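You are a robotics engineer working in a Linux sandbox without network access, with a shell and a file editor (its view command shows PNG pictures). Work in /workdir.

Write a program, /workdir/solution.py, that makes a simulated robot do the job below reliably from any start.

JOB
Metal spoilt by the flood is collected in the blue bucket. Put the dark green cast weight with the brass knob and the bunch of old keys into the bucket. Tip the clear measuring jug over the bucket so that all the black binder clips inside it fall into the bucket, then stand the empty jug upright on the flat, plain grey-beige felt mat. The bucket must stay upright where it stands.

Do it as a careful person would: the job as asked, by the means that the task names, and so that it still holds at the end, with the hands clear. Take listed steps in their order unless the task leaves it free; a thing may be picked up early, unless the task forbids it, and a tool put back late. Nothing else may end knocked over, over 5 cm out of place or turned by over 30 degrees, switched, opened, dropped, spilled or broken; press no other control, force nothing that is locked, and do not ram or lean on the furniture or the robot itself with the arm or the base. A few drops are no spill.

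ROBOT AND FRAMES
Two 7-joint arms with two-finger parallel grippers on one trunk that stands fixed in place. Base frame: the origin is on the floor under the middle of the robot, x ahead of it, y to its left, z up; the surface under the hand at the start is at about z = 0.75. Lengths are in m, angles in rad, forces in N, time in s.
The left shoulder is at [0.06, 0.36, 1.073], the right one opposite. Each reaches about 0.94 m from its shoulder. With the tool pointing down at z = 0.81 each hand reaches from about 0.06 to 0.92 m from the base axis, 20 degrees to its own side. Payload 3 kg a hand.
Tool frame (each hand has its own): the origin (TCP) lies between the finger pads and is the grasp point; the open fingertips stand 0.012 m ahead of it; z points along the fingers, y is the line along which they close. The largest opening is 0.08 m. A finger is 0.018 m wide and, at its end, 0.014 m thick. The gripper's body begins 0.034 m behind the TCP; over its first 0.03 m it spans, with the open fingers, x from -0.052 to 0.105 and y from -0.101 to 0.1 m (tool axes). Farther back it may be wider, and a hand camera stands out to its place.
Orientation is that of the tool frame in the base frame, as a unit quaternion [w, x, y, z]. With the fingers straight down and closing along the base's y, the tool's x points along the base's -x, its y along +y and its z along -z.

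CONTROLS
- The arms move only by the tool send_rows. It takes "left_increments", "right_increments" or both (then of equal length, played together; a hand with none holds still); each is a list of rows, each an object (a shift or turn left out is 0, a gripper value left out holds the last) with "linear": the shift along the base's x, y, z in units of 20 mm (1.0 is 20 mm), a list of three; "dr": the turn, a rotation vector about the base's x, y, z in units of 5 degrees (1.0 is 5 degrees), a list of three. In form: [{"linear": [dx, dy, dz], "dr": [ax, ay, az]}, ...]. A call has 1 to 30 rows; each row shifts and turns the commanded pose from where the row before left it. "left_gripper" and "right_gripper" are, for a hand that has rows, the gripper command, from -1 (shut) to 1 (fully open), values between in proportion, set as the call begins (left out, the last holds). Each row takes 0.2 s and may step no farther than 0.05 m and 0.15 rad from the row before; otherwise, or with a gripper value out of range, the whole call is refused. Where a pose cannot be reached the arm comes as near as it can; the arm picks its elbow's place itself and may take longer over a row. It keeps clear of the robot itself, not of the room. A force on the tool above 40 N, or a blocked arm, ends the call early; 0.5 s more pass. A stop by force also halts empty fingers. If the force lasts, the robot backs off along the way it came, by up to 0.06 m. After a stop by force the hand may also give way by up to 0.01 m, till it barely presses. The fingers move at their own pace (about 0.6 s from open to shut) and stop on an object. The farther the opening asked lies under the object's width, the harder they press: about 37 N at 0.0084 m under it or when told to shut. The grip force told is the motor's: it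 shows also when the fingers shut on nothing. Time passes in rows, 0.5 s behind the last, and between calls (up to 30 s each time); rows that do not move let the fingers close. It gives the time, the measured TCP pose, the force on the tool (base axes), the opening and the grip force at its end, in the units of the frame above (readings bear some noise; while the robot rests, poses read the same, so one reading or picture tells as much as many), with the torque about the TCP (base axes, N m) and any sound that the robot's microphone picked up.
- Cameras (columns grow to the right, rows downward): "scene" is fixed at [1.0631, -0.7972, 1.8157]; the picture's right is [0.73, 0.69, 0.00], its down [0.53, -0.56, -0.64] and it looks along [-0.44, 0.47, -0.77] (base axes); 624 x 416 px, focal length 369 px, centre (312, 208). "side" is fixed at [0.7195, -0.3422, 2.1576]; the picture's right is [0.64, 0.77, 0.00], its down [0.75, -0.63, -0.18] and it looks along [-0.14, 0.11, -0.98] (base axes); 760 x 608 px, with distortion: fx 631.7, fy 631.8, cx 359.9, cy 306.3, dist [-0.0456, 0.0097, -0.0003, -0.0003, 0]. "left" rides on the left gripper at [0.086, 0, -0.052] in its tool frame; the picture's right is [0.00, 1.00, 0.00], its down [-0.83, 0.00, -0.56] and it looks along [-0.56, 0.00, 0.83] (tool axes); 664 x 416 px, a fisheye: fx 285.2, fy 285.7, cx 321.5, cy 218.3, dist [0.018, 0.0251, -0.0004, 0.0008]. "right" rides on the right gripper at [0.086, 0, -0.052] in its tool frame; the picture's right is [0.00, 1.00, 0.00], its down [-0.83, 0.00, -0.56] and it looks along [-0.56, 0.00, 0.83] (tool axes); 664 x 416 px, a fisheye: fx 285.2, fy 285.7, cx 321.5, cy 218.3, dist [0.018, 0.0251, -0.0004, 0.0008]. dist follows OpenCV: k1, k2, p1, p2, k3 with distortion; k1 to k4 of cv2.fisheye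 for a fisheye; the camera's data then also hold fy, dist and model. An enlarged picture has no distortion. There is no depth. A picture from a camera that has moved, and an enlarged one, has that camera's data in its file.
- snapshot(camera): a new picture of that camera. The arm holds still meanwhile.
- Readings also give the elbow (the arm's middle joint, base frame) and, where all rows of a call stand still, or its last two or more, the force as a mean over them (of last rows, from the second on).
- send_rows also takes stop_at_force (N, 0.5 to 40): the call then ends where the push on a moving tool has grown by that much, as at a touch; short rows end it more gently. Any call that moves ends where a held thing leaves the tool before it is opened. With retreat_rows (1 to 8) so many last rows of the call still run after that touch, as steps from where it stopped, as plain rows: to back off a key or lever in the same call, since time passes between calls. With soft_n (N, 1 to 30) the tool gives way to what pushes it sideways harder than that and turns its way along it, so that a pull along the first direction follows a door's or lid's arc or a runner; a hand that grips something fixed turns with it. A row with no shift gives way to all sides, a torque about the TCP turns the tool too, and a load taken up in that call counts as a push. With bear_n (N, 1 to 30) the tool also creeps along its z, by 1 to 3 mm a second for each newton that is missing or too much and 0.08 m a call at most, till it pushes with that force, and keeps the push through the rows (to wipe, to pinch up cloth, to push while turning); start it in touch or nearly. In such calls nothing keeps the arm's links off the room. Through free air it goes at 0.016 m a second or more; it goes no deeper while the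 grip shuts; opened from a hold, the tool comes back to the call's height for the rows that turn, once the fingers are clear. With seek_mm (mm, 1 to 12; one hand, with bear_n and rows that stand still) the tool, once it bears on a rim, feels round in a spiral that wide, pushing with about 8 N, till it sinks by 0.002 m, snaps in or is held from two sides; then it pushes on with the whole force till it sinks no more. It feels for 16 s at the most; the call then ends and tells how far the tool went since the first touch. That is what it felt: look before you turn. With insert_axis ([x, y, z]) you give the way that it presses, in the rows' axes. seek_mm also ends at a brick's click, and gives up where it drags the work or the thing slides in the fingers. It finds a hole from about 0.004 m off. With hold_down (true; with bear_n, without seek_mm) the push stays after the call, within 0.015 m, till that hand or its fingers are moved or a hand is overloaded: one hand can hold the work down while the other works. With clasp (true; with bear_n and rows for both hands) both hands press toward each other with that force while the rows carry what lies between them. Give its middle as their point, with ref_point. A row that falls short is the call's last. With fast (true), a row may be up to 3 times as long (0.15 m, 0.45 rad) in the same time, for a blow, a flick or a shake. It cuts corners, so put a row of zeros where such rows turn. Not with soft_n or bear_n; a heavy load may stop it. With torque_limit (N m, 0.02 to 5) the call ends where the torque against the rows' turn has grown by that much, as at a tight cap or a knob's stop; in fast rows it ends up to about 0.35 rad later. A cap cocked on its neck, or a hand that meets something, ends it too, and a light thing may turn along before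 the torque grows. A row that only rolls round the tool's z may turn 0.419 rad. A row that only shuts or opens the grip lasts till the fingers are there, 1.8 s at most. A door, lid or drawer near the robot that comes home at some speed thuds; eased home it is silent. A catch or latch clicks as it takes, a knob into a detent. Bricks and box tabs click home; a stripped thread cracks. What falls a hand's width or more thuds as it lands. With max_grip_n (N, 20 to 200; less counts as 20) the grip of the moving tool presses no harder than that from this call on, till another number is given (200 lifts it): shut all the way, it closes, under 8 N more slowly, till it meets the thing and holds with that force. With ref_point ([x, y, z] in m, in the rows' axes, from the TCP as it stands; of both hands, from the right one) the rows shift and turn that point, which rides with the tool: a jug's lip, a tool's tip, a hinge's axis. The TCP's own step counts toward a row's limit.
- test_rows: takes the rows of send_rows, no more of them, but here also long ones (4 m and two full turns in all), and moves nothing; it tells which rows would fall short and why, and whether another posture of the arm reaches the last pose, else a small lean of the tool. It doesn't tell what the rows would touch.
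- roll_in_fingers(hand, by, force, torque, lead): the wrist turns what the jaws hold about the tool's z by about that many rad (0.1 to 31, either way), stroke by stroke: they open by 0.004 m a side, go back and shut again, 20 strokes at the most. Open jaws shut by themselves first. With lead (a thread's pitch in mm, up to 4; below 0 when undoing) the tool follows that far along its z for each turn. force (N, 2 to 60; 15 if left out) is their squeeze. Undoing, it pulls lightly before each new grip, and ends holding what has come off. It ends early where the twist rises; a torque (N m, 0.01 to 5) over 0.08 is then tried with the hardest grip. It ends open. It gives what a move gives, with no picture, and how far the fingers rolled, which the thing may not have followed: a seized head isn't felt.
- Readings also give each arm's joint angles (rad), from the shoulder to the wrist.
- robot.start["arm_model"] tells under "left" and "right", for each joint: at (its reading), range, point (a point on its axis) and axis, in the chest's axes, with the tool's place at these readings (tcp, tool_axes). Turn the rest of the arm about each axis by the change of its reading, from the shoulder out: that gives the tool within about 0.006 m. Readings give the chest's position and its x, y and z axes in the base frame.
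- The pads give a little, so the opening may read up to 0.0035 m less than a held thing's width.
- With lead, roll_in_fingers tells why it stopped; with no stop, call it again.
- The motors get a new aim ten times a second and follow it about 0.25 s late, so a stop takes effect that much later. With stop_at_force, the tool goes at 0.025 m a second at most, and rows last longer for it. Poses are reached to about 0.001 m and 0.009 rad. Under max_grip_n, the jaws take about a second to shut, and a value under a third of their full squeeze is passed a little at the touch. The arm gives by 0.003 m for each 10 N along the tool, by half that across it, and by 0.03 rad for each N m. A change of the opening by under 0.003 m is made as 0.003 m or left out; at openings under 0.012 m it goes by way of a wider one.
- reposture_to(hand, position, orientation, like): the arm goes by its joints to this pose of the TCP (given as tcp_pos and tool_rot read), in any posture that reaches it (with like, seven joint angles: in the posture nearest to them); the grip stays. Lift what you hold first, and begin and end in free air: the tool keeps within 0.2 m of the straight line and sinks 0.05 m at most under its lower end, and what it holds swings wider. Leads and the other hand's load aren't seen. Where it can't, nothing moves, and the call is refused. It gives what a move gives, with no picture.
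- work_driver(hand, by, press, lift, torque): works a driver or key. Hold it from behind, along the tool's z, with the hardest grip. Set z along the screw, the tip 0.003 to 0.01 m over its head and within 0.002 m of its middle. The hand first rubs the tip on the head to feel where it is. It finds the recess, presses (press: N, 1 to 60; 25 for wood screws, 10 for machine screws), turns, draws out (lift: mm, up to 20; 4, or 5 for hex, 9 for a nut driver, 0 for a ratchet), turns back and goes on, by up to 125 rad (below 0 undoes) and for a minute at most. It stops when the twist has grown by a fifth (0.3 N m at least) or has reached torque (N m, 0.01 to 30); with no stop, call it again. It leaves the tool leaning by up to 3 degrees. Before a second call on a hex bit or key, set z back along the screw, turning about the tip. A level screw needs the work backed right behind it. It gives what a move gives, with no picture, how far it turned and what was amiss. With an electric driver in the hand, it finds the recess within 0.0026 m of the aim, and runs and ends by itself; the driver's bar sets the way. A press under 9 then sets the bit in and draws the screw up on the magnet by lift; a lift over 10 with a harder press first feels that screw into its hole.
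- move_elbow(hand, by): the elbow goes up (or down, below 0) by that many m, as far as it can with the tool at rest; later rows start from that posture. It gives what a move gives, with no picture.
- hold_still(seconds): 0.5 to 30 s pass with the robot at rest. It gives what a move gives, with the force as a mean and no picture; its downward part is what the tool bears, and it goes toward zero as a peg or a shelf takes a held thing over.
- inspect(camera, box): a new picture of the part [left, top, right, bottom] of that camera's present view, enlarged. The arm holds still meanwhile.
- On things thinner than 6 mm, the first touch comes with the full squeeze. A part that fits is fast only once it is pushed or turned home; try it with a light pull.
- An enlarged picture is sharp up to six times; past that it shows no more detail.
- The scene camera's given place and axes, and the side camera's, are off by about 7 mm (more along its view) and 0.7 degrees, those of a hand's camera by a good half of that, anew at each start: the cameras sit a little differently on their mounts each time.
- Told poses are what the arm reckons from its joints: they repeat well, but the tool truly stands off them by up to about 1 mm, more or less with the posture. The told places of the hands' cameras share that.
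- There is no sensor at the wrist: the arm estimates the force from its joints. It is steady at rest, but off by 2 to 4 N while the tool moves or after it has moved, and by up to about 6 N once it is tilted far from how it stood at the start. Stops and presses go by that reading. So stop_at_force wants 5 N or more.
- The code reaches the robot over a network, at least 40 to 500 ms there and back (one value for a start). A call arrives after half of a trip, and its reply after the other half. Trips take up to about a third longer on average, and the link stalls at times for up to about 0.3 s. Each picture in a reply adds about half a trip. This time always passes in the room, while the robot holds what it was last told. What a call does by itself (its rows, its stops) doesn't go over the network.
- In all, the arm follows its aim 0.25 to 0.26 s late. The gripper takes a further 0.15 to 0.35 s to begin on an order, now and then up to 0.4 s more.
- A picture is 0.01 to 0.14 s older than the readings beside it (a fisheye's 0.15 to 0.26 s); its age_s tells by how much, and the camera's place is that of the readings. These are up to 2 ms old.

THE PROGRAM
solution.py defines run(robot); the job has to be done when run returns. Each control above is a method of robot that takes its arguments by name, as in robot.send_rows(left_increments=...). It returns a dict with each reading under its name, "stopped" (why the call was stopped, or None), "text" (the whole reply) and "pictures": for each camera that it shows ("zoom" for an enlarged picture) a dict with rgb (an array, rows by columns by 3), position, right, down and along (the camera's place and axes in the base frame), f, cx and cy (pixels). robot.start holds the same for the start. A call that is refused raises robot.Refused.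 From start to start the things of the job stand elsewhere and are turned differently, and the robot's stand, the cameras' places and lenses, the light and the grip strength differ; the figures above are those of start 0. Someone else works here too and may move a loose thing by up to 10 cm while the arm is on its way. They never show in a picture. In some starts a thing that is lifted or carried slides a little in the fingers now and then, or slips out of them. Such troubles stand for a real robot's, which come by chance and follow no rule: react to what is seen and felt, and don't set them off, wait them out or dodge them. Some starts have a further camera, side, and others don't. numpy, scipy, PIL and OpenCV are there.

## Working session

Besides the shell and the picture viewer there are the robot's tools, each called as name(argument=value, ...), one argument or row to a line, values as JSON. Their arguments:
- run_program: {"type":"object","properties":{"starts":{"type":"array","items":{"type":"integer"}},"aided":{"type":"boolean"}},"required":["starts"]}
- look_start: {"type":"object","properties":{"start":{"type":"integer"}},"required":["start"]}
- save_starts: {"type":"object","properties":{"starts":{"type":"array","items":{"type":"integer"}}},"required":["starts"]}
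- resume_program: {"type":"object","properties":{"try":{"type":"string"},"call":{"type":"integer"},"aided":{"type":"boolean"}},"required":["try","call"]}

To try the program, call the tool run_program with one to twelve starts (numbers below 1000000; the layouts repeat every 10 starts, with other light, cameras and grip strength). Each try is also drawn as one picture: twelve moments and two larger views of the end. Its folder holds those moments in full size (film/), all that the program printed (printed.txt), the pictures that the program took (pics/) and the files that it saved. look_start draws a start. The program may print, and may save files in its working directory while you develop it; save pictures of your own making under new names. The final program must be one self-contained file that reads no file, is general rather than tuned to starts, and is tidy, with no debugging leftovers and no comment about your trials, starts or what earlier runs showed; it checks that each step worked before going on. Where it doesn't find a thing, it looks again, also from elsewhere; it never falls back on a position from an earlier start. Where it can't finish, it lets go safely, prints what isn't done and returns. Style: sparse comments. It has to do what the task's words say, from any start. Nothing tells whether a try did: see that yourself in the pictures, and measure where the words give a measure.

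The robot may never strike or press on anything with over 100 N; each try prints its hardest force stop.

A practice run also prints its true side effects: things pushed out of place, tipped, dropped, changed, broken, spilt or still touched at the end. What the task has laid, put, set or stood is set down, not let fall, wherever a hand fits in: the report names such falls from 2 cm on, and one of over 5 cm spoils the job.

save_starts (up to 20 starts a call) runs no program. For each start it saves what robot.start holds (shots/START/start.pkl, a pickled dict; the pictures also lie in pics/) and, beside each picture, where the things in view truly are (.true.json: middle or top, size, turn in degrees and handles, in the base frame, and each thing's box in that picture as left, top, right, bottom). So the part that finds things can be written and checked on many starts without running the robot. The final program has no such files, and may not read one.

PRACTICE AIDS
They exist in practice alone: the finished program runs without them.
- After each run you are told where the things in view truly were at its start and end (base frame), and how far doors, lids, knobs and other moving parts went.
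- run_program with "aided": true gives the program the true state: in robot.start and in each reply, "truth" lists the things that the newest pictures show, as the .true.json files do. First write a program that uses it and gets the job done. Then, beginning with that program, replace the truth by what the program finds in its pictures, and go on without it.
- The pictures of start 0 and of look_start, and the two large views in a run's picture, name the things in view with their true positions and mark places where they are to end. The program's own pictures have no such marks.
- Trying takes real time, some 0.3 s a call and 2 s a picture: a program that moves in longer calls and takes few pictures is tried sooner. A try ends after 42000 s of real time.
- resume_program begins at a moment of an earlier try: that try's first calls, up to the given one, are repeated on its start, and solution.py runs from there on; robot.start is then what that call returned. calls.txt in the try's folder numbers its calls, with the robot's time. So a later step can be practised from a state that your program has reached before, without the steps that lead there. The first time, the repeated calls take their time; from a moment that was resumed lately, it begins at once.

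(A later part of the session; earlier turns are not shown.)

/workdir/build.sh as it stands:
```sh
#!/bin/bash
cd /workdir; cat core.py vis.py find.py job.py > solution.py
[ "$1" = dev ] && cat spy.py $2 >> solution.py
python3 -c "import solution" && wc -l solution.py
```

run_program(
  starts=[100,101,102,103,104,105,106,107,108,109],
  aided=false,
)

```text
start 100: the program ran to its end; ended at 205 s after 112 calls; force stops 0; side effects: none; picture: runs/021_start100/film.png
truly, at the start (base frame, m): bench weight middle [0.62, 0.373, 0.777], turned 7.0 degrees; bucket middle [0.608, 0.004, 0.882], turned -14.0 degrees; bunch of keys middle [0.722, 0.453, 0.753], turned -178.0 degrees; measuring jug middle [0.635, -0.292, 0.822], turned 180.0 degrees; binder clip middle [0.667, -0.292, 0.762], turned -90.0 degrees; binder clip middle [0.643, -0.292, 0.778], turned -90.0 degrees; pressing felt middle [0.544, -0.621, 0.752], turned 52.0 degrees; bucket handle middle [0.576, -0.125, 0.988], turned to 93.0 degrees (shut 93.0, open -93.0)
truly, at the end (base frame, m): bench weight middle [0.602, 0.007, 0.781], turned 7.0 degrees; bucket middle [0.608, 0.004, 0.882], turned -14.0 degrees; bunch of keys middle [0.602, 0.008, 0.811], turned -178.0 degrees; measuring jug middle [0.536, -0.622, 0.827], turned 160.0 degrees; binder clip middle [0.583, -0.053, 0.762], turned -26.0 degrees; binder clip middle [0.682, -0.032, 0.756], turned 146.0 degrees; pressing felt middle [0.544, -0.621, 0.752], turned 52.0 degrees
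truly, parts that move: bucket handle turns from 93 (shut) to -93 (open) degrees: 93 at the start, 93 to 93 on the way, 93 at the end; wet hardback cover turns from 0 (shut) to 178 (open) degrees: -0 at the start, -0 to -0 on the way, -0 at the end
Done.

start 101: the program ran to its end; ended at 196 s after 112 calls; force stops 0; side effects: none; picture: runs/021_start101/film.png
truly, at the start (base frame, m): bench weight middle [0.569, 0.41, 0.777], turned -114.0 degrees; bucket middle [0.694, 0.121, 0.882], turned 52.0 degrees; bunch of keys middle [0.787, 0.582, 0.753], turned -97.0 degrees; measuring jug middle [0.685, -0.168, 0.822], turned 180.0 degrees; binder clip middle [0.717, -0.168, 0.762], turned -90.0 degrees; binder clip middle [0.694, -0.168, 0.778], turned -90.0 degrees; pressing felt middle [0.685, -0.462, 0.752], turned 92.0 degrees
truly, at the end (base frame, m): bench weight middle [0.7, 0.118, 0.781], turned -112.0 degrees; bucket middle [0.694, 0.121, 0.882], turned 52.0 degrees; bunch of keys middle [0.699, 0.116, 0.811], turned -97.0 degrees; measuring jug middle [0.679, -0.46, 0.827], turned 160.0 degrees; binder clip middle [0.74, 0.101, 0.779], turned -72.0 degrees; binder clip middle [0.764, 0.143, 0.762], turned 20.0 degrees; pressing felt middle [0.685, -0.462, 0.752], turned 92.0 degrees
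truly, parts that move: bucket handle turns from 93 (shut) to -93 (open) degrees: 93 at the start, 93 to 93 on the way, 93 at the end; wet hardback cover turns from 0 (shut) to 178 (open) degrees: -0 at the start, -0 to -0 on the way, -0 at the end
Done.

start 102: the program ran to its end; ended at 290 s after 165 calls; force stops 0; side effects: none; picture: runs/021_start102/film.png
truly, at the start (base frame, m): bench weight middle [0.399, 0.395, 0.777], turned -67.0 degrees; bucket middle [0.537, 0.092, 0.882], turned -69.0 degrees; bunch of keys middle [0.732, 0.559, 0.753], turned 32.0 degrees; measuring jug middle [0.535, -0.192, 0.822], turned 180.0 degrees; binder clip middle [0.567, -0.192, 0.762], turned -90.0 degrees; binder clip middle [0.544, -0.192, 0.778], turned -90.0 degrees; pressing felt middle [0.494, -0.581, 0.752], turned -139.0 degrees; bucket handle middle [0.413, 0.045, 0.988], turned to 93.0 degrees (shut 93.0, open -93.0)
truly, at the end (base frame, m): bench weight middle [0.54, 0.085, 0.781], turned -63.0 degrees; bucket middle [0.537, 0.092, 0.882], turned -69.0 degrees; bunch of keys middle [0.517, 0.12, 0.785], turned -131.0 degrees; measuring jug middle [0.483, -0.579, 0.827], turned 159.0 degrees; binder clip middle [0.567, 0.014, 0.779], turned -161.0 degrees; binder clip middle [0.574, 0.126, 0.779], turned -114.0 degrees; pressing felt middle [0.494, -0.581, 0.752], turned -139.0 degrees
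truly, parts that move: bucket handle turns from 93 (shut) to -93 (open) degrees: 93 at the start, 93 to 93 on the way, 93 at the end
Done.

start 103: the program ran to its end; ended at 315 s after 163 calls; force stops 0; side effects: none; picture: runs/021_start103/film.png
truly, at the start (base frame, m): bench weight middle [0.616, 0.447, 0.777], turned 99.0 degrees; bucket middle [0.714, 0.178, 0.882], turned 141.0 degrees; bunch of keys middle [0.792, 0.622, 0.753], turned 34.0 degrees; measuring jug middle [0.685, -0.116, 0.822], turned 180.0 degrees; binder clip middle [0.717, -0.116, 0.762], turned -90.0 degrees; binder clip middle [0.694, -0.116, 0.778], turned -90.0 degrees; pressing felt middle [0.706, -0.422, 0.752], turned -120.0 degrees
truly, at the end (base frame, m): bench weight middle [0.716, 0.18, 0.781], turned 102.0 degrees; bucket middle [0.716, 0.177, 0.882], turned 141.0 degrees; bunch of keys middle [0.712, 0.177, 0.811], turned 34.0 degrees; measuring jug middle [0.687, -0.414, 0.827], turned 154.0 degrees; binder clip middle [0.765, 0.159, 0.756], turned -10.0 degrees; binder clip middle [0.724, 0.248, 0.762], turned -98.0 degrees; pressing felt middle [0.706, -0.422, 0.752], turned -120.0 degrees
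truly, parts that move: bucket handle turns from 93 (shut) to -93 (open) degrees: 93 at the start, 93 to 93 on the way, 93 at the end; wet hardback cover turns from 0 (shut) to 178 (open) degrees: -0 at the start, -0 to -0 on the way, -0 at the end
Done.

start 104: the program ran to its end; ended at 241 s after 125 calls; force stops 0; side effects: none; picture: runs/021_start104/film.png
truly, at the start (base frame, m): bench weight middle [0.436, 0.235, 0.777], turned -42.0 degrees; bucket middle [0.657, 0.15, 0.882], turned 90.0 degrees; bunch of keys middle [0.767, 0.505, 0.753], turned -140.0 degrees; measuring jug middle [0.622, -0.18, 0.822], turned -180.0 degrees; binder clip middle [0.654, -0.18, 0.762], turned -90.0 degrees; binder clip middle [0.631, -0.18, 0.778], turned -90.0 degrees; pressing felt middle [0.547, -0.482, 0.752], turned 67.0 degrees
truly, at the end (base frame, m): bench weight middle [0.656, 0.151, 0.781], turned -44.0 degrees; bucket middle [0.658, 0.15, 0.882], turned 90.0 degrees; bunch of keys middle [0.66, 0.151, 0.811], turned -140.0 degrees; measuring jug middle [0.535, -0.482, 0.827], turned 160.0 degrees; binder clip middle [0.726, 0.181, 0.762], turned -13.0 degrees; binder clip middle [0.699, 0.069, 0.779], turned 30.0 degrees; pressing felt middle [0.547, -0.482, 0.752], turned 67.0 degrees
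truly, parts that move: bucket handle turns from 93 (shut) to -93 (open) degrees: 93 at the start, 93 to 93 on the way, 93 at the end; wet hardback cover turns from 0 (shut) to 178 (open) degrees: -0 at the start, -0 to -0 on the way, -0 at the end
Done.

start 105: the program ran to its end; ended at 232 s after 125 calls; force stops 0; side effects: none; picture: runs/021_start105/film.png
truly, at the start (base frame, m): bench weight middle [0.722, 0.198, 0.777], turned -89.0 degrees; bucket middle [0.668, -0.078, 0.882], turned -32.0 degrees; bunch of keys middle [0.829, 0.281, 0.753], turned 160.0 degrees; measuring jug middle [0.685, -0.348, 0.822], turned 180.0 degrees; binder clip middle [0.717, -0.348, 0.762], turned -90.0 degrees; binder clip middle [0.693, -0.348, 0.778], turned -90.0 degrees; pressing felt middle [0.72, -0.541, 0.752], turned 12.0 degrees
truly, at the end (base frame, m): bench weight middle [0.679, -0.077, 0.781], turned -88.0 degrees; bucket middle [0.669, -0.079, 0.882], turned -31.0 degrees; bunch of keys middle [0.679, -0.117, 0.785], turned -161.0 degrees; measuring jug middle [0.706, -0.537, 0.827], turned 160.0 degrees; binder clip middle [0.682, -0.149, 0.77], turned -174.0 degrees; binder clip middle [0.74, -0.058, 0.762], turned 12.0 degrees; pressing felt middle [0.72, -0.541, 0.752], turned 12.0 degrees; bucket handle middle [0.601, -0.192, 0.988], turned to 93.0 degrees (shut 93.0, open -93.0)
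truly, parts that move: bucket handle turns from 93 (shut) to -93 (open) degrees: 93 at the start, 93 to 93 on the way, 93 at the end; wet hardback cover turns from 0 (shut) to 178 (open) degrees: -0 at the start, -0 to -0 on the way, -0 at the end
Done.

start 106: the program ran to its end; ended at 244 s after 132 calls; force stops 1, the hardest at 40 N; side effects: none; picture: runs/021_start106/film.png
truly, at the start (base frame, m): bench weight middle [0.536, 0.248, 0.777], turned -132.0 degrees; bucket middle [0.599, -0.026, 0.882], turned 98.0 degrees; bunch of keys middle [0.695, 0.24, 0.753], turned -175.0 degrees; measuring jug middle [0.635, -0.417, 0.822], turned 180.0 degrees; binder clip middle [0.667, -0.417, 0.762], turned -90.0 degrees; binder clip middle [0.643, -0.417, 0.778], turned -90.0 degrees; pressing felt middle [0.498, -0.641, 0.752], turned -83.0 degrees; bucket handle middle [0.73, -0.007, 0.988], turned to 93.0 degrees (shut 93.0, open -93.0)
truly, at the end (base frame, m): bench weight middle [0.592, -0.041, 0.781], turned -132.0 degrees; bucket middle [0.593, -0.039, 0.882], turned 99.0 degrees; bunch of keys middle [0.604, -0.015, 0.796], turned 166.0 degrees; measuring jug middle [0.486, -0.641, 0.827], turned 160.0 degrees; binder clip middle [0.661, -0.086, 0.779], turned 91.0 degrees; binder clip middle [0.631, -0.089, 0.756], turned 172.0 degrees; pressing felt middle [0.498, -0.641, 0.752], turned -83.0 degrees
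truly, parts that move: bucket handle turns from 93 (shut) to -93 (open) degrees: 93 at the start, 93 to 93 on the way, 93 at the end
Done.

start 107: the program ran to its end; ended at 199 s after 111 calls; force stops 0; side effects: none; picture: runs/021_start107/film.png
truly, at the start (base frame, m): bench weight middle [0.582, 0.324, 0.777], turned 74.0 degrees; bucket middle [0.632, 0.029, 0.882], turned 1.0 degrees; bunch of keys middle [0.822, 0.45, 0.753], turned -137.0 degrees; measuring jug middle [0.645, -0.23, 0.822], turned 180.0 degrees; binder clip middle [0.677, -0.23, 0.762], turned -90.0 degrees; binder clip middle [0.654, -0.23, 0.778], turned -90.0 degrees; pressing felt middle [0.595, -0.629, 0.752], turned 106.0 degrees; bucket handle middle [0.635, -0.104, 0.988], turned to 93.0 degrees (shut 93.0, open -93.0)
truly, at the end (base frame, m): bench weight middle [0.641, 0.026, 0.781], turned 76.0 degrees; bucket middle [0.633, 0.029, 0.882], turned 1.0 degrees; bunch of keys middle [0.59, 0.058, 0.757], turned -117.0 degrees; measuring jug middle [0.589, -0.619, 0.827], turned 160.0 degrees; binder clip middle [0.651, -0.05, 0.756], turned -65.0 degrees; binder clip middle [0.697, -0.02, 0.756], turned -24.0 degrees; pressing felt middle [0.595, -0.629, 0.752], turned 106.0 degrees
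truly, parts that move: bucket handle turns from 93 (shut) to -93 (open) degrees: 93 at the start, 93 to 93 on the way, 93 at the end; wet hardback cover turns from 0 (shut) to 178 (open) degrees: -0 at the start, -0 to -0 on the way, -0 at the end
Done.

start 108: the program ran to its end; ended at 236 s after 135 calls; force stops 0; side effects: none; picture: runs/021_start108/film.png
truly, at the start (base frame, m): bench weight middle [0.648, 0.522, 0.777], turned -33.0 degrees; bucket middle [0.711, 0.157, 0.882], turned 159.0 degrees; bunch of keys middle [0.789, 0.537, 0.753], turned 85.0 degrees; measuring jug middle [0.685, -0.112, 0.822], turned 180.0 degrees; binder clip middle [0.717, -0.112, 0.762], turned -90.0 degrees; binder clip middle [0.694, -0.112, 0.778], turned -90.0 degrees; pressing felt middle [0.654, -0.498, 0.752], turned 82.0 degrees
truly, at the end (base frame, m): bench weight middle [0.706, 0.155, 0.781], turned -35.0 degrees; bucket middle [0.703, 0.153, 0.882], turned 159.0 degrees; bunch of keys middle [0.648, 0.125, 0.77], turned -113.0 degrees; measuring jug middle [0.639, -0.487, 0.827], turned 160.0 degrees; binder clip middle [0.782, 0.177, 0.756], turned 24.0 degrees; binder clip middle [0.768, 0.114, 0.756], turned 123.0 degrees; pressing felt middle [0.654, -0.498, 0.752], turned 82.0 degrees
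truly, parts that move: bucket handle turns from 93 (shut) to -93 (open) degrees: 93 at the start, 93 to 93 on the way, 93 at the end
Done.

start 109: the program ran to its end; ended at 216 s after 125 calls; force stops 0; side effects: none; picture: runs/021_start109/film.png
truly, at the start (base frame, m): bench weight middle [0.421, 0.438, 0.777], turned -10.0 degrees; bucket middle [0.606, 0.137, 0.882], turned -171.0 degrees; bunch of keys middle [0.698, 0.493, 0.753], turned 155.0 degrees; measuring jug middle [0.585, -0.144, 0.822], turned 180.0 degrees; binder clip middle [0.617, -0.144, 0.762], turned -90.0 degrees; binder clip middle [0.594, -0.144, 0.778], turned -90.0 degrees; pressing felt middle [0.503, -0.503, 0.752], turned 162.0 degrees; bucket handle middle [0.586, 0.268, 0.988], turned to 93.0 degrees (shut 93.0, open -93.0)
truly, at the end (base frame, m): bench weight middle [0.596, 0.141, 0.781], turned -6.0 degrees; bucket middle [0.603, 0.137, 0.882], turned -171.0 degrees; bunch of keys middle [0.598, 0.139, 0.811], turned 155.0 degrees; measuring jug middle [0.494, -0.494, 0.827], turned 160.0 degrees; binder clip middle [0.667, 0.152, 0.756], turned -160.0 degrees; binder clip middle [0.591, 0.101, 0.77], turned -80.0 degrees; pressing felt middle [0.503, -0.503, 0.752], turned 162.0 degrees; bucket handle middle [0.583, 0.268, 0.988], turned to 93.0 degrees (shut 93.0, open -93.0)
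truly, parts that move: bucket handle turns from 93 (shut) to -93 (open) degrees: 93 at the start, 93 to 93 on the way, 93 at the end
Done.
```

```bash
cd /workdir && ls runs/021_start106 runs/021_start106/pics | head -80; cat runs/021_start106/calls.txt | cut -c1-220
```

```text
runs/021_start106:
calls.txt
film
film.png
pics
printed.txt
solution.py

runs/021_start106/pics:
000_left.json
000_left.png
000_right.json
000_right.png
000_scene.json
000_scene.png
000_side.json
000_side.png
003_left.json
003_left.png
004_zoom.json
004_zoom.png
008_left.json
008_left.png
010_left.json
010_left.png
011_zoom.json
011_zoom.png
014_left.json
014_left.png
015_zoom.json
015_zoom.png
017_left.json
017_left.png
028_left.json
028_left.png
034_left.json
034_left.png
035_zoom.json
035_zoom.png
038_left.json
038_left.png
039_zoom.json
039_zoom.png
042_left.json
042_left.png
045_left.json
045_left.png
046_zoom.json
046_zoom.png
049_left.json
049_left.png
050_zoom.json
050_zoom.png
054_left.json
054_left.png
068_left.json
068_left.png
071_left.json
071_left.png
072_zoom.json
072_zoom.png
074_left.json
074_left.png
075_zoom.json
075_zoom.png
079_left.json
079_left.png
089_left.json
089_left.png
096_left.json
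096_left.png
097_zoom.json
097_zoom.png
099_left.json
099_left.png
100_zoom.json
100_zoom.png
102_left.json
102_left.png
105_right.json
1 1.7 s send_rows
2 4.2 s send_rows
3 4.3 s snapshot
4 4.4 s inspect
5 8.8 s send_rows
6 10.0 s send_rows
7 10.1 s snapshot
8 13.6 s send_rows
9 13.6 s snapshot
10 13.8 s inspect
11 17.3 s send_rows
12 17.3 s snapshot
13 17.5 s inspect
14 19.8 s send_rows
15 19.8 s snapshot
16 22.4 s send_rows
17 26.6 s send_rows
18 28.2 s send_rows
19 29.9 s send_rows
20 31.4 s send_rows
21 33.2 s send_rows
22 36.1 s send_rows
23 36.2 s snapshot
24 46.1 s send_rows
25 47.5 s send_rows
26 49.4 s send_rows
27 50.5 s send_rows
28 50.6 s snapshot
29 50.8 s inspect
30 51.6 s send_rows
31 51.6 s snapshot
32 51.8 s inspect
33 55.4 s send_rows
34 56.6 s send_rows
35 56.6 s snapshot
36 60.6 s send_rows
37 60.7 s snapshot
38 61.0 s inspect
39 64.6 s send_rows
40 64.6 s snapshot
41 65.0 s inspect
42 72.4 s send_rows
43 75.2 s send_rows
44 75.3 s snapshot
45 78.0 s send_rows
46 81.8 s send_rows
47 83.5 s send_rows
48 85.2 s send_rows
49 86.2 s send_rows
50 87.0 s send_rows
51 89.1 s send_rows
52 95.2 s send_rows
53 97.6 s send_rows
54 97.7 s snapshot
55 101.5 s send_rows
56 101.6 s snapshot
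57 101.9 s inspect
58 105.5 s send_rows
59 105.6 s snapshot
60 105.9 s inspect
61 115.4 s send_rows
62 116.2 s send_rows
63 116.3 s snapshot
64 119.0 s send_rows
65 122.8 s send_rows
66 124.5 s send_rows
67 125.4 s send_rows
68 126.2 s send_rows
69 128.5 s send_rows
70 130.6 s send_rows
71 130.6 s snapshot
72 140.1 s send_rows
73 141.2 s send_rows
74 143.7 s send_rows
75 147.7 s send_rows
76 147.7 s snapshot
77 147.8 s inspect
78 148.8 s send_rows
79 148.9 s snapshot
80 149.0 s inspect
81 151.8 s send_rows
82 151.8 s snapshot
83 152.8 s send_rows
84 154.2 s send_rows
85 154.3 s snapshot
86 156.1 s send_rows
87 157.5 s send_rows
88 157.5 s snapshot
89 161.3 s send_rows
90 161.3 s snapshot
91 162.2 s inspect
92 166.0 s send_rows
93 166.1 s snapshot
94 166.9 s inspect
95 167.7 s snapshot
96 171.9 s send_rows
97 172.0 s snapshot
98 173.8 s send_rows
99 175.2 s send_rows
100 177.9 s send_rows
101 180.4 s send_rows
102 180.5 s snapshot
103 184.7 s send_rows
104 187.7 s send_rows
105 189.5 s send_rows
106 195.4 s send_rows
107 200.4 s send_rows
108 203.8 s send_rows
109 204.8 s send_rows
110 205.9 s send_rows
111 207.3 s send_rows
112 209.1 s send_rows
113 212.6 s send_rows
114 214.0 s send_rows
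115 214.1 s snapshot
116 216.0 s send_rows
117 217.7 s send_rows
118 217.8 s snapshot
119 221.5 s send_rows
120 221.7 s snapshot
121 222.5 s inspect
122 226.3 s send_rows
123 226.3 s snapshot
124 227.2 s inspect
125 228.0 s snapshot
126 230.1 s send_rows
127 233.4 s send_rows
128 233.4 s snapshot
129 233.6 s inspect
130 238.1 s send_rows
131 243.1 s reposture_to
132 244.1 s send_rows
```

View /workdir/runs/021_start106/film.png

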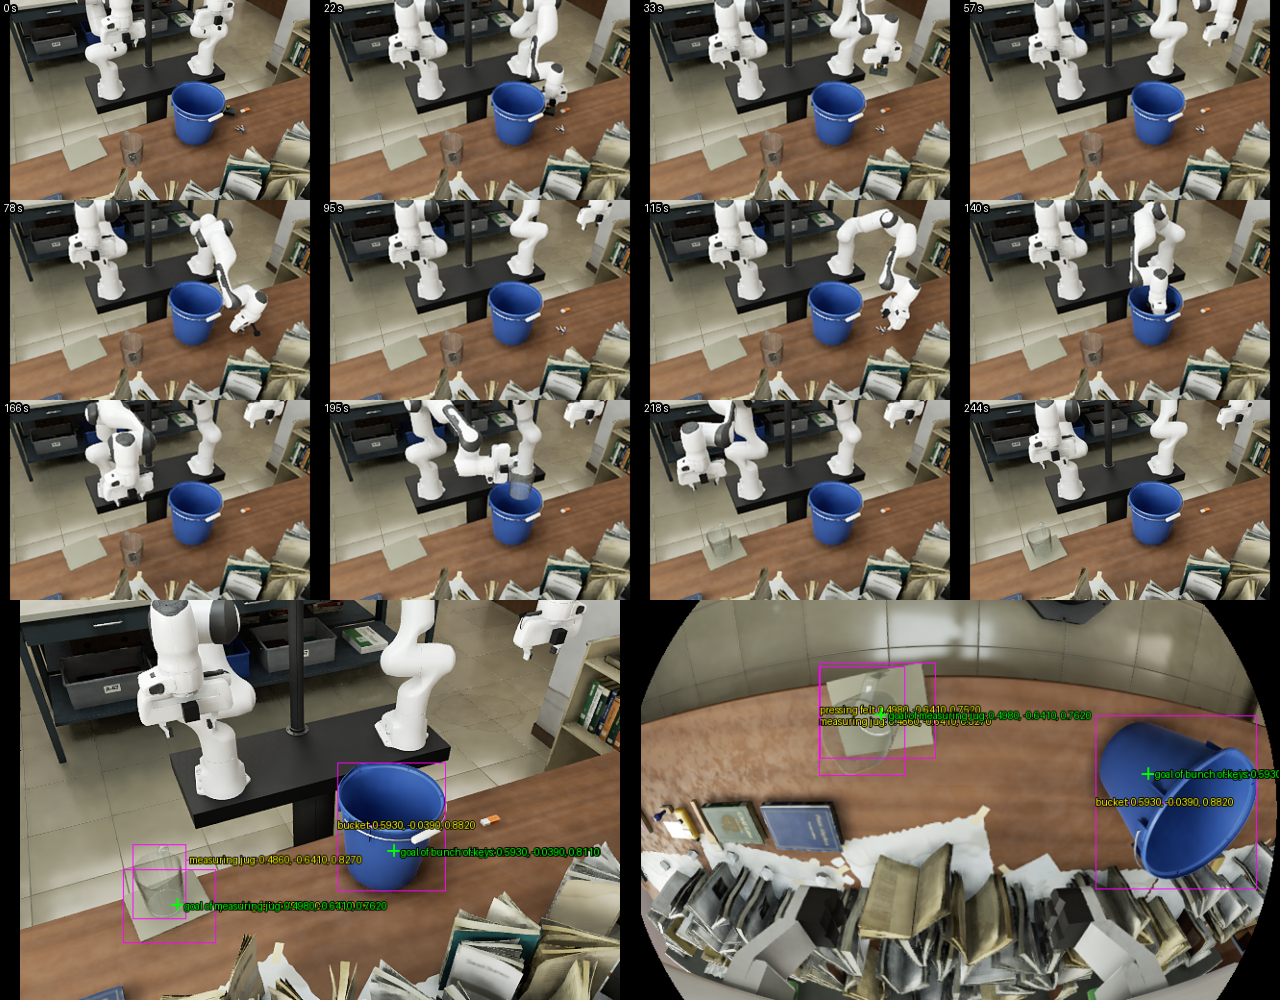

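```bash
cd /workdir && cp solution.py solution_v1_10of10.py && cat spy.py && cat ev.sh && ./build.sh dev
```

```text
# ---- dev logger ----
import pickle, traceback, time
LOG=[]; EV=[]; ST={'truth':{}, 't':0}
def say(*a,loud=False):
    line='%4.0f '%ST['t']+' '.join(str(x) for x in a); EV.append(line)
    if loud: print(line)
class Spy:
    def __init__(s,r): s.r=r; s.start=r.start; s.Refused=r.Refused; s.note(r.start,'start')
    def note(s,o,name):
        ST['t']=o.get('time_s',ST['t'])
        for t in o.get('truth',[]):
            if t['name'] in('bench weight','bunch of keys','measuring jug','bucket','pressing felt'):
                old=ST['truth'].get(t['name'])
                if old and name!='start' and norm(np.subtract(old['centre'],t['centre']))>.006 and t['centre'][2]<(.84 if t['name']!='bucket' else 2) and abs(old['centre'][2]-t['centre'][2])<.004:
                    say('  moved',t['name'],old['centre'][:2],old['yaw'],'->',t['centre'][:2],t['yaw'],'L',o.get('left_tcp_pos'),'R',o.get('right_tcp_pos'))
                ST['truth'][t['name']]=t
        extra=[x for x in o.get('text','').split('\n') if 'heard' in x or 'leant' in x]
        if (o.get('stopped') and 'as was asked' not in o['stopped']) or extra: say('  !',o.get('stopped'),extra,'L',o.get('left_tcp_pos'),'R',o.get('right_tcp_pos'))
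    def __getattr__(s,name):
        def f(**kw):
            o=getattr(s.r,name)(**kw); s.note(o,name)
            if name=='reposture_to': say('  reposture',kw['hand'],o[kw['hand']+'_joint angles'])
            return o
        return f
_vi=View.__init__
def vi(s,picture,tool,opening=.08):
    _vi(s,picture,tool,opening); s.n=len(LOG); LOG.append(dict(pic=picture,rot=tool,width=opening,truth=list(ST['truth'].values()),calls=[],t=ST['t']))
View.__init__=vi
def wrap(name,thing=None):
    f=globals()[name]
    def g(view,*a):
        r=f(view,*a); LOG[view.n]['calls'].append((name,a)); t=ST['truth'].get(thing); txt=r
        if isinstance(r,Seen):
            txt='%s y%.0f s%.2f%s'%(r.point[:2].round(3),r.yaw,r.score,'' if r.upright else ' LYING')
            if t: txt+=' err %s'%((r.point[:2]-tc(t))*1000).round(0)
        say('   #%d'%view.n,name,a[1:] if thing else '',txt); return r
    globals()[name]=g
def tc(t):
    return np.array(t['centre'][:2])-(.015*about('z',t['yaw'])[:2,0] if 'jug' in t['name'] else 0)
NAMES={'find_bucket':'bucket','find_weight':'bench weight','find_keys':'bunch of keys','find_jug':'measuring jug','find_jug_floor':'measuring jug','find_mat':'pressing felt'}
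for n,t in NAMES.items(): wrap(n,t); globals()[n].thing=t
for n in ('find_back','dark_area','bucket_contents'): wrap(n)
def method(name,show):
    f=getattr(Job,name)
    def g(s,*a,**k):
        t0=time.process_time(); r=f(s,*a,**k); say(name,show(s,r,*a),'(cpu %.1f)'%(time.process_time()-t0)); return r
    setattr(Job,name,g)
def lean(R): return 'yaw%.0f lean%.0f'%(np.degrees(np.arctan2(R[1,1],R[0,1]))-90,np.degrees(np.arccos(-R[2,2].clip(-1,1))))
def sm(s,r,arm,find,seen):
    t=ST['truth'].get(find.thing)
    return r[1], r[0] and (r[0].point[:2].round(4), t and ('ERR',((r[0].point[:2]-tc(t))*1000).round(1),'dyaw %.0f'%((r[0].yaw-t['yaw']+90)%180-90),'tilt',t['tilt'],'r %.3f'%norm(r[0].point[:2]-s.bench.bucket)))
method('measure',sm)
method('plan_pick',lambda s,r,*a: r and (lean(r[0][-1][1]),'r %.3f'%norm(r[0][-1][0][:2]-s.bench.bucket),'back %.2f'%a[0].back,len(r[0]),'skew %.0f'%((r[2].yaw-a[0].yaw+90)%180-90),'DRAG' if r[3] else ''))
method('pick',lambda s,r,*a:(r,s.left.width))
method('plan_lowering',lambda s,r:r and (lean(r[1][1]),r[1][0].round(3)))
method('deliver',lambda s,r:r)
method('hook_jug',lambda s,r,*a:(r,s.right.width))
method('plan_pour',lambda s,r:r and (np.degrees(norm(turn_between(r[0][1],r[-1][1]))).round(),r[-1][0].round(3),r[-1][1][:,2].round(2)))
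method('pour',lambda s,r:(r,s.right.width))
method('stand_jug',lambda s,r,*a:ST['truth'].get('measuring jug',{}).get('tilt'))
_mv=Arm.move
def mv(s,*p,**k):
    r=_mv(s,*p,**k)
    if k.get('opening')==0: say('  grip',s.side,s.width,s.pos)
    elif not r: say('  short',s.side,s.pos,'for',p and p[-1][0].round(3),(s.stopped or '')[-40:],s.joints)
    return r
Arm.move=mv
_run=run
def run(robot):
    try: _run(Spy(robot))
    except Exception: print(traceback.format_exc()[-700:])
    finally:
        pickle.dump(LOG,open('log.pkl','wb')); open('events.txt','w').write('\n'.join(EV).replace('np.float64','').replace('array','')+'\n')
#!/bin/bash
# compact view of events: ev.sh RUN [pattern]
for d in /workdir/runs/$1_start*; do echo == ${d##*/}; grep -E "${2:-moved|!|short|False|None|LYING}" $d/events.txt | grep -v "short right.*row's line" | grep -v "thud, thud" | grep -v "short left.*measured one" | sed 's/; the commanded pose is now the measured one//; s/ R \[0.44.*//; s/(cpu 0..)//; s/stopped in row//' | cut -c1-${3:-170}; done
853 solution.py
```

run_program(
  starts=[106,108],
  aided=true,
)

```text
start 106: the program ran to its end; ended at 232 s after 131 calls; force stops 0; side effects: none; picture: runs/022_start106/film.png
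truly, at the start (base frame, m): bench weight middle [0.536, 0.248, 0.777], turned -132.0 degrees; bucket middle [0.599, -0.026, 0.882], turned 98.0 degrees; bunch of keys middle [0.695, 0.24, 0.753], turned -175.0 degrees; measuring jug middle [0.635, -0.417, 0.822], turned 180.0 degrees; binder clip middle [0.667, -0.417, 0.762], turned -90.0 degrees; binder clip middle [0.643, -0.417, 0.778], turned -90.0 degrees; pressing felt middle [0.498, -0.641, 0.752], turned -83.0 degrees; bucket handle middle [0.73, -0.007, 0.988], turned to 93.0 degrees (shut 93.0, open -93.0)
truly, at the end (base frame, m): bench weight middle [0.599, -0.027, 0.781], turned -131.0 degrees; bucket middle [0.599, -0.026, 0.882], turned 98.0 degrees; bunch of keys middle [0.54, -0.066, 0.771], turned 0.0 degrees; measuring jug middle [0.486, -0.642, 0.827], turned 160.0 degrees; binder clip middle [0.659, -0.076, 0.756], turned -40.0 degrees; binder clip middle [0.596, -0.092, 0.762], turned 95.0 degrees; pressing felt middle [0.498, -0.641, 0.752], turned -83.0 degrees
truly, parts that move: bucket handle turns from 93 (shut) to -93 (open) degrees: 93 at the start, 93 to 93 on the way, 93 at the end
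Done.

start 108: the program ran to its end; ended at 287 s after 170 calls; force stops 0; side effects: water jug tipped; water jug was dropped, not set down; picture: runs/022_start108/film.png
truly, at the start (base frame, m): bench weight middle [0.648, 0.522, 0.777], turned -33.0 degrees; bucket middle [0.711, 0.157, 0.882], turned 159.0 degrees; bunch of keys middle [0.789, 0.537, 0.753], turned 85.0 degrees; measuring jug middle [0.685, -0.112, 0.822], turned 180.0 degrees; binder clip middle [0.717, -0.112, 0.762], turned -90.0 degrees; binder clip middle [0.694, -0.112, 0.778], turned -90.0 degrees; pressing felt middle [0.654, -0.498, 0.752], turned 82.0 degrees
truly, at the end (base frame, m): bench weight middle [0.708, 0.155, 0.781], turned -39.0 degrees; bucket middle [0.703, 0.15, 0.882], turned 160.0 degrees; bunch of keys middle [0.66, 0.122, 0.767], turned 127.0 degrees; measuring jug middle [0.602, -0.835, 0.798], turned -147.0 degrees; binder clip middle [0.78, 0.144, 0.756], turned -11.0 degrees; binder clip middle [0.717, 0.216, 0.779], turned -10.0 degrees; pressing felt middle [0.654, -0.498, 0.752], turned 82.0 degrees
truly, parts that move: bucket handle turns from 93 (shut) to -93 (open) degrees: 93 at the start, 93 to 93 on the way, 93 at the end; wet hardback cover turns from 0 (shut) to 178 (open) degrees: -0 at the start, -0 to -0 on the way, -0 at the end
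Not done: tipping the clips into the bucket; standing the empty jug on the mat.
```

```bash
cd /workdir && cat runs/022_start108/events.txt | cut -c1-250
```

```text
   0    #0 find_bucket (0.35,) [0.706 0.159] y0 s0.52 err [-5.  2.]
   0    #1 find_bucket (0.35,) [0.705 0.161] y0 s0.41 err [-6.  4.]
   5    #2 find_bucket (0.11,) [0.714 0.157] y0 s0.65 err [ 3. -0.]
   5    #2 find_bucket (0.02,) [0.714 0.157] y0 s0.64 err [3. 0.]
   5    #3 bucket_contents  0.001987
  10    #4 find_weight (0.35,) [0.647 0.519] y146 s0.60 err [-1. -3.]
  14    #5 find_weight (0.11,) [0.65  0.521] y147 s0.73 err [ 2. -1.]
  14    #6 find_weight (0.015,) [0.65  0.521] y147 s0.90 err [ 2. -1.]
  17    #7 find_weight (0.11,) [0.65  0.523] y147 s0.80 err [2. 1.]
  17    #8 find_weight (0.015,) [0.651 0.524] y147 s0.94 err [3. 2.]
  17    #7 find_back  0.9490949193457119
  17 measure (np.True_, (([0.6491, 0.5233]), ('ERR', ([1.1, 1.3]), 'dyaw -0', 'tilt', 0, 'r 0.372'))) (cpu 0.3)
  17 plan_pick ('yaw0 lean0', 'r 0.372', 'back 0.95', 4, 'skew 33', '') (cpu 0.0)
  20    #9 find_weight (0.04,) [0.647 0.523] y147 s0.75 err [-1.  1.]
  28   grip left 0.0232 [0.6498 0.5237 0.7964]
  31   ! stopped in row 3 (left hand): the held thing left the tool; the commanded pose is now the measured one [] L [0.6491, 0.4778, 0.943] R [0.45, -0.4993, 1.2495]
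  31   short left [0.6491 0.4778 0.943 ] for [0.649 0.399 1.092] e commanded pose is now the measured one [ 0.077  0.319 -0.288  2.007  0.122  0.829 -0.281]
  34 pick (True, 0.0) (cpu 0.1)
  34 plan_lowering ('yaw-0 lean0', ([0.714, 0.157, 0.88 ])) (cpu 0.0)
  36 deliver False (cpu 0.0)
  38    #10 find_bucket (0.11,) [0.713 0.157] y0 s0.62 err [ 2. -0.]
  38    #10 find_bucket (0.02,) [0.713 0.157] y0 s0.61 err [ 2. -0.]
  38    #11 bucket_contents  0.001982
  45    #12 find_weight (0.35,) [0.65  0.505] y146 s0.75 err [1. 1.]
  48    #13 find_weight (0.11,) [0.651 0.505] y145 s0.76 err [2. 1.]
  48    #14 find_weight (0.015,) [0.649 0.503] y146 s0.93 err [ 0. -1.]
  52    #15 find_weight (0.11,) [0.651 0.506] y146 s0.79 err [2. 2.]
  52    #16 find_weight (0.015,) [0.651 0.506] y146 s0.93 err [2. 2.]
  52    #15 find_back  0.9489057062111459
  52 measure (np.True_, (([0.6489, 0.5057]), ('ERR', ([-0.1,  1.7]), 'dyaw -0', 'tilt', 0, 'r 0.355'))) (cpu 0.3)
  52 plan_pick ('yaw0 lean0', 'r 0.355', 'back 0.95', 4, 'skew 34', '') (cpu 0.0)
  55    #17 find_weight (0.04,) [0.647 0.505] y146 s0.75 err [-2.  1.]
  63   grip left 0.0232 [0.6495 0.5056 0.7957]
  68 pick (True, 0.0232) (cpu 0.1)
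  68 plan_lowering ('yaw-0 lean0', ([0.713, 0.157, 0.88 ])) (cpu 0.0)
  70    #18 find_bucket (0.11,) [0.713 0.155] y0 s0.35 err [ 2. -2.]
  82   moved bucket [0.711, 0.157] 159.0 -> [0.703, 0.15] 160.0 L [0.7127, 0.1556, 0.8795] R [0.4497, -0.4992, 1.2493]
  84 deliver True (cpu 0.1)
  85    #19 find_bucket (0.11,) [0.702 0.151] y0 s0.57 err [-1.  1.]
  85    #19 find_bucket (0.02,) [0.702 0.151] y0 s0.58 err [-1.  1.]
  85    #20 bucket_contents  0.003717
  86    #21 find_bucket (0.11,) [0.703 0.151] y0 s0.59 err [-0.  1.]
  86    #21 find_bucket (0.02,) [0.703 0.151] y0 s0.59 err [-0.  1.]
  86    #22 bucket_contents  0.0037649999999999997
  91    #23 find_keys (0.35,) [0.793 0.535] y82 s0.71 err [ 4. -2.]
  96    #24 find_keys (0.11,) [0.79  0.536] y86 s0.83 err [ 1. -1.]
  96    #25 find_keys (0.015,) [0.791 0.536] y86 s0.85 err [ 2. -1.]
 100    #26 find_keys (0.11,) [0.791 0.539] y86 s0.82 err [2. 2.]
 100    #27 find_keys (0.015,) [0.792 0.539] y86 s0.82 err [3. 2.]
 100    #26 find_back  0.9896081698112
 100 measure (np.True_, (([0.7896, 0.5377]), ('ERR', ([0.6, 0.7]), 'dyaw 1', 'tilt', 0, 'r 0.396'))) (cpu 0.9)
 100 plan_pick ('yaw86 lean0', 'r 0.396', 'back 0.99', 4, 'skew 0', '') (cpu 0.0)
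 104    #28 find_keys (0.04,) [0.789 0.537] y84 s0.84 err [-0. -0.]
 113   grip left 0.0492 [0.79   0.5373 0.762 ]
 118 pick (True, 0.0492) (cpu 0.2)
 118 plan_lowering ('yaw86 lean0', ([0.703, 0.151, 0.88 ])) (cpu 0.0)
 120    #29 find_bucket (0.11,) [0.705 0.156] y0 s0.33 err [2. 6.]
 132 deliver True (cpu 0.1)
 135    #30 find_bucket (0.11,) [0.702 0.149] y0 s0.60 err [-1. -1.]
 135    #30 find_bucket (0.02,) [0.702 0.149] y0 s0.59 err [-1. -1.]
 135    #31 bucket_contents  0.005501
 136    #32 find_bucket (0.11,) [0.702 0.15 ] y0 s0.59 err [-1.  0.]
 136    #32 find_bucket (0.02,) [0.702 0.15 ] y0 s0.58 err [-1.  0.]
 136    #33 bucket_contents  0.005451
 142    #35 find_mat (0.35,) [ 0.649 -0.492] y84 s0.94 err [-5.  6.]
 145    #36 find_jug (0.35,) [ 0.7   -0.101] y7 s0.55 err [ 0. 11.]
 149    #37 find_jug (0.11,) [ 0.695 -0.113] y0 s0.75 err [-5. -1.]
 149    #38 find_jug (0.015,) [ 0.694 -0.113] y0 s0.65 err [-6. -1.]
 153    #39 find_jug (0.11,) [ 0.697 -0.105] y0 s0.79 err [-3.  7.]
 153    #40 find_jug (0.015,) [ 0.696 -0.105] y0 s0.67 err [-4.  7.]
 153    #39 find_back  1.0002972838496036
 153 measure (np.True_, (([ 0.7003, -0.1106]), ('ERR', ([0.3, 1.4]), 'dyaw 0', 'tilt', 0, 'r 0.261'))) (cpu 2.9)
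 153    #41 dark_area  0.001029
 159    #42 find_jug_floor () [ 0.704 -0.105] y0 s0.44 err [4. 7.]
 162   grip right 0.0096 [ 0.6289 -0.1107  0.8838]
 165 hook_jug (True, 0.012) (cpu 0.1)
 165 plan_pour ((136.0), ([0.693, 0.132, 1.175]), ([ 0.45,  0.89, -0.  ])) (cpu 0.0)
 167    #43 find_bucket (0.11,) [0.7  0.16] y0 s0.43 err [-3. 10.]
 171   ! None ['heard: thud, thud, thud'] L [0.6228, 0.5492, 1.3417] R [0.6953, 0.1314, 1.1742]
 182 pour (True, 0.012) (cpu 0.1)
 188   short right [ 0.5823 -0.4677  0.9416] for [ 0.583 -0.468  0.847] row's line, as far along as the tool got [-0.124  0.497 -0.506  2.229  1.672  1.785 -1.094]
 189   short right [ 0.5825 -0.468   0.9416] for [ 0.583 -0.468  0.847] row's line, as far along as the tool got [-0.126  0.496 -0.504  2.232  1.676  1.782 -1.093]
 193   short right [ 0.5819 -0.4675  0.9228] for [ 0.583 -0.468  0.847] row's line, as far along as the tool got [-0.143  0.541 -0.483  2.217  1.682  1.787 -1.595]
 194   short right [ 0.5815 -0.4674  0.9225] for [ 0.583 -0.468  0.847] row's line, as far along as the tool got [-0.145  0.541 -0.482  2.218  1.682  1.785 -1.599]
 198   short right [ 0.5819 -0.468   0.8953] for [ 0.583 -0.468  0.847] row's line, as far along as the tool got [-0.169  0.611 -0.454  2.189  1.695  1.794 -1.957]
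 199   short right [ 0.5827 -0.4677  0.8944] for [ 0.583 -0.468  0.847] row's line, as far along as the tool got [-0.175  0.616 -0.449  2.185  1.696  1.798 -1.963]
 201   short right [ 0.5825 -0.4673  0.8886] for [ 0.583 -0.468  0.847] row's line, as far along as the tool got [-0.182  0.63  -0.44   2.176  1.693  1.796 -2.047]
 202   short right [ 0.5821 -0.4674  0.8883] for [ 0.583 -0.468  0.847] row's line, as far along as the tool got [-0.183  0.63  -0.438  2.178  1.693  1.796 -2.051]
 205   short right [ 0.5826 -0.4679  0.8846] for [ 0.583 -0.468  0.847] row's line, as far along as the tool got [-0.188  0.634 -0.431  2.178  1.698  1.787 -2.108]
 206   short right [ 0.5823 -0.468   0.884 ] for [ 0.583 -0.468  0.847] row's line, as far along as the tool got [-0.192  0.637 -0.429  2.176  1.698  1.791 -2.115]
 208   moved measuring jug [0.66, -0.504] 167.0 -> [0.618, -0.508] -156.0 L [0.6226, 0.5494, 1.3416] R [0.544, -0.527, 0.8843]
 210 stand_jug 67 (cpu 0.1)
 215    #44 find_mat (0.35,) None
 218    #45 find_mat (0.35,) None
 221    #46 find_mat (0.35,) [ 0.65  -0.495] y84 s0.94 err [-4.  3.]
 225    #47 find_jug (0.35,) [ 0.75  -0.831] y128 s0.49 err [ 123. -281.]
 229    #48 find_jug (0.11,) None
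 229 measure (False, None) (cpu 0.8)
 233   ! None ['heard: thud'] L [0.6229, 0.549, 1.3417] R [0.4502, -0.4998, 1.25]
 234    #49 find_jug (0.35,) None
 239    #50 find_jug (0.35,) [0.596 0.063] y268 s0.37 err [-18. 890.]
 243    #51 find_jug (0.11,) None
 243 measure (False, None) (cpu 0.8)
 250   reposture right [0.323, -0.524, -0.497, 2.056, -0.237, 1.559, -0.112]
 252    #52 find_jug (0.35,) [ 0.73  -0.869] y228 s0.48 err [116. -43.]
 255    #53 find_jug (0.11,) [ 0.794 -0.922] y228 s0.45 err [179. -95.]
 255    #54 find_jug (0.015,) [ 0.79  -0.921] y314 s0.41 err [176. -94.]
 260    #55 find_jug (0.11,) [ 0.778 -0.888] y308 s0.47 err [163. -61.]
 260    #56 find_jug (0.015,) [ 0.776 -0.887] y310 s0.42 err [161. -60.]
 260    #55 find_back  0.807601320602471
 260 measure (np.False_, (([ 0.8036, -0.898 ]), ('ERR', ([189. , -71.2]), 'dyaw -83', 'tilt', 86, 'r 1.053'))) (cpu 3.2)
 265    #57 find_jug (0.11,) [ 0.794 -0.902] y307 s0.44 err [180. -75.]
 265    #58 find_jug (0.015,) [ 0.794 -0.913] y314 s0.41 err [179. -86.]
 270    #59 find_jug (0.11,) [ 0.777 -0.885] y308 s0.44 err [163. -58.]
 270    #60 find_jug (0.015,) [ 0.777 -0.886] y310 s0.41 err [163. -59.]
 270    #59 find_back  0.8060241702974661
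 270 measure (np.False_, (([ 0.802 , -0.8918]), ('ERR', ([187.4, -65. ]), 'dyaw -83', 'tilt', 86, 'r 1.047'))) (cpu 3.4)
 277    #61 find_jug (0.35,) [ 0.873 -0.421] y148 s0.38 err [258. 406.]
 281    #62 find_jug (0.11,) None
 281 measure (False, None) (cpu 0.8)
```

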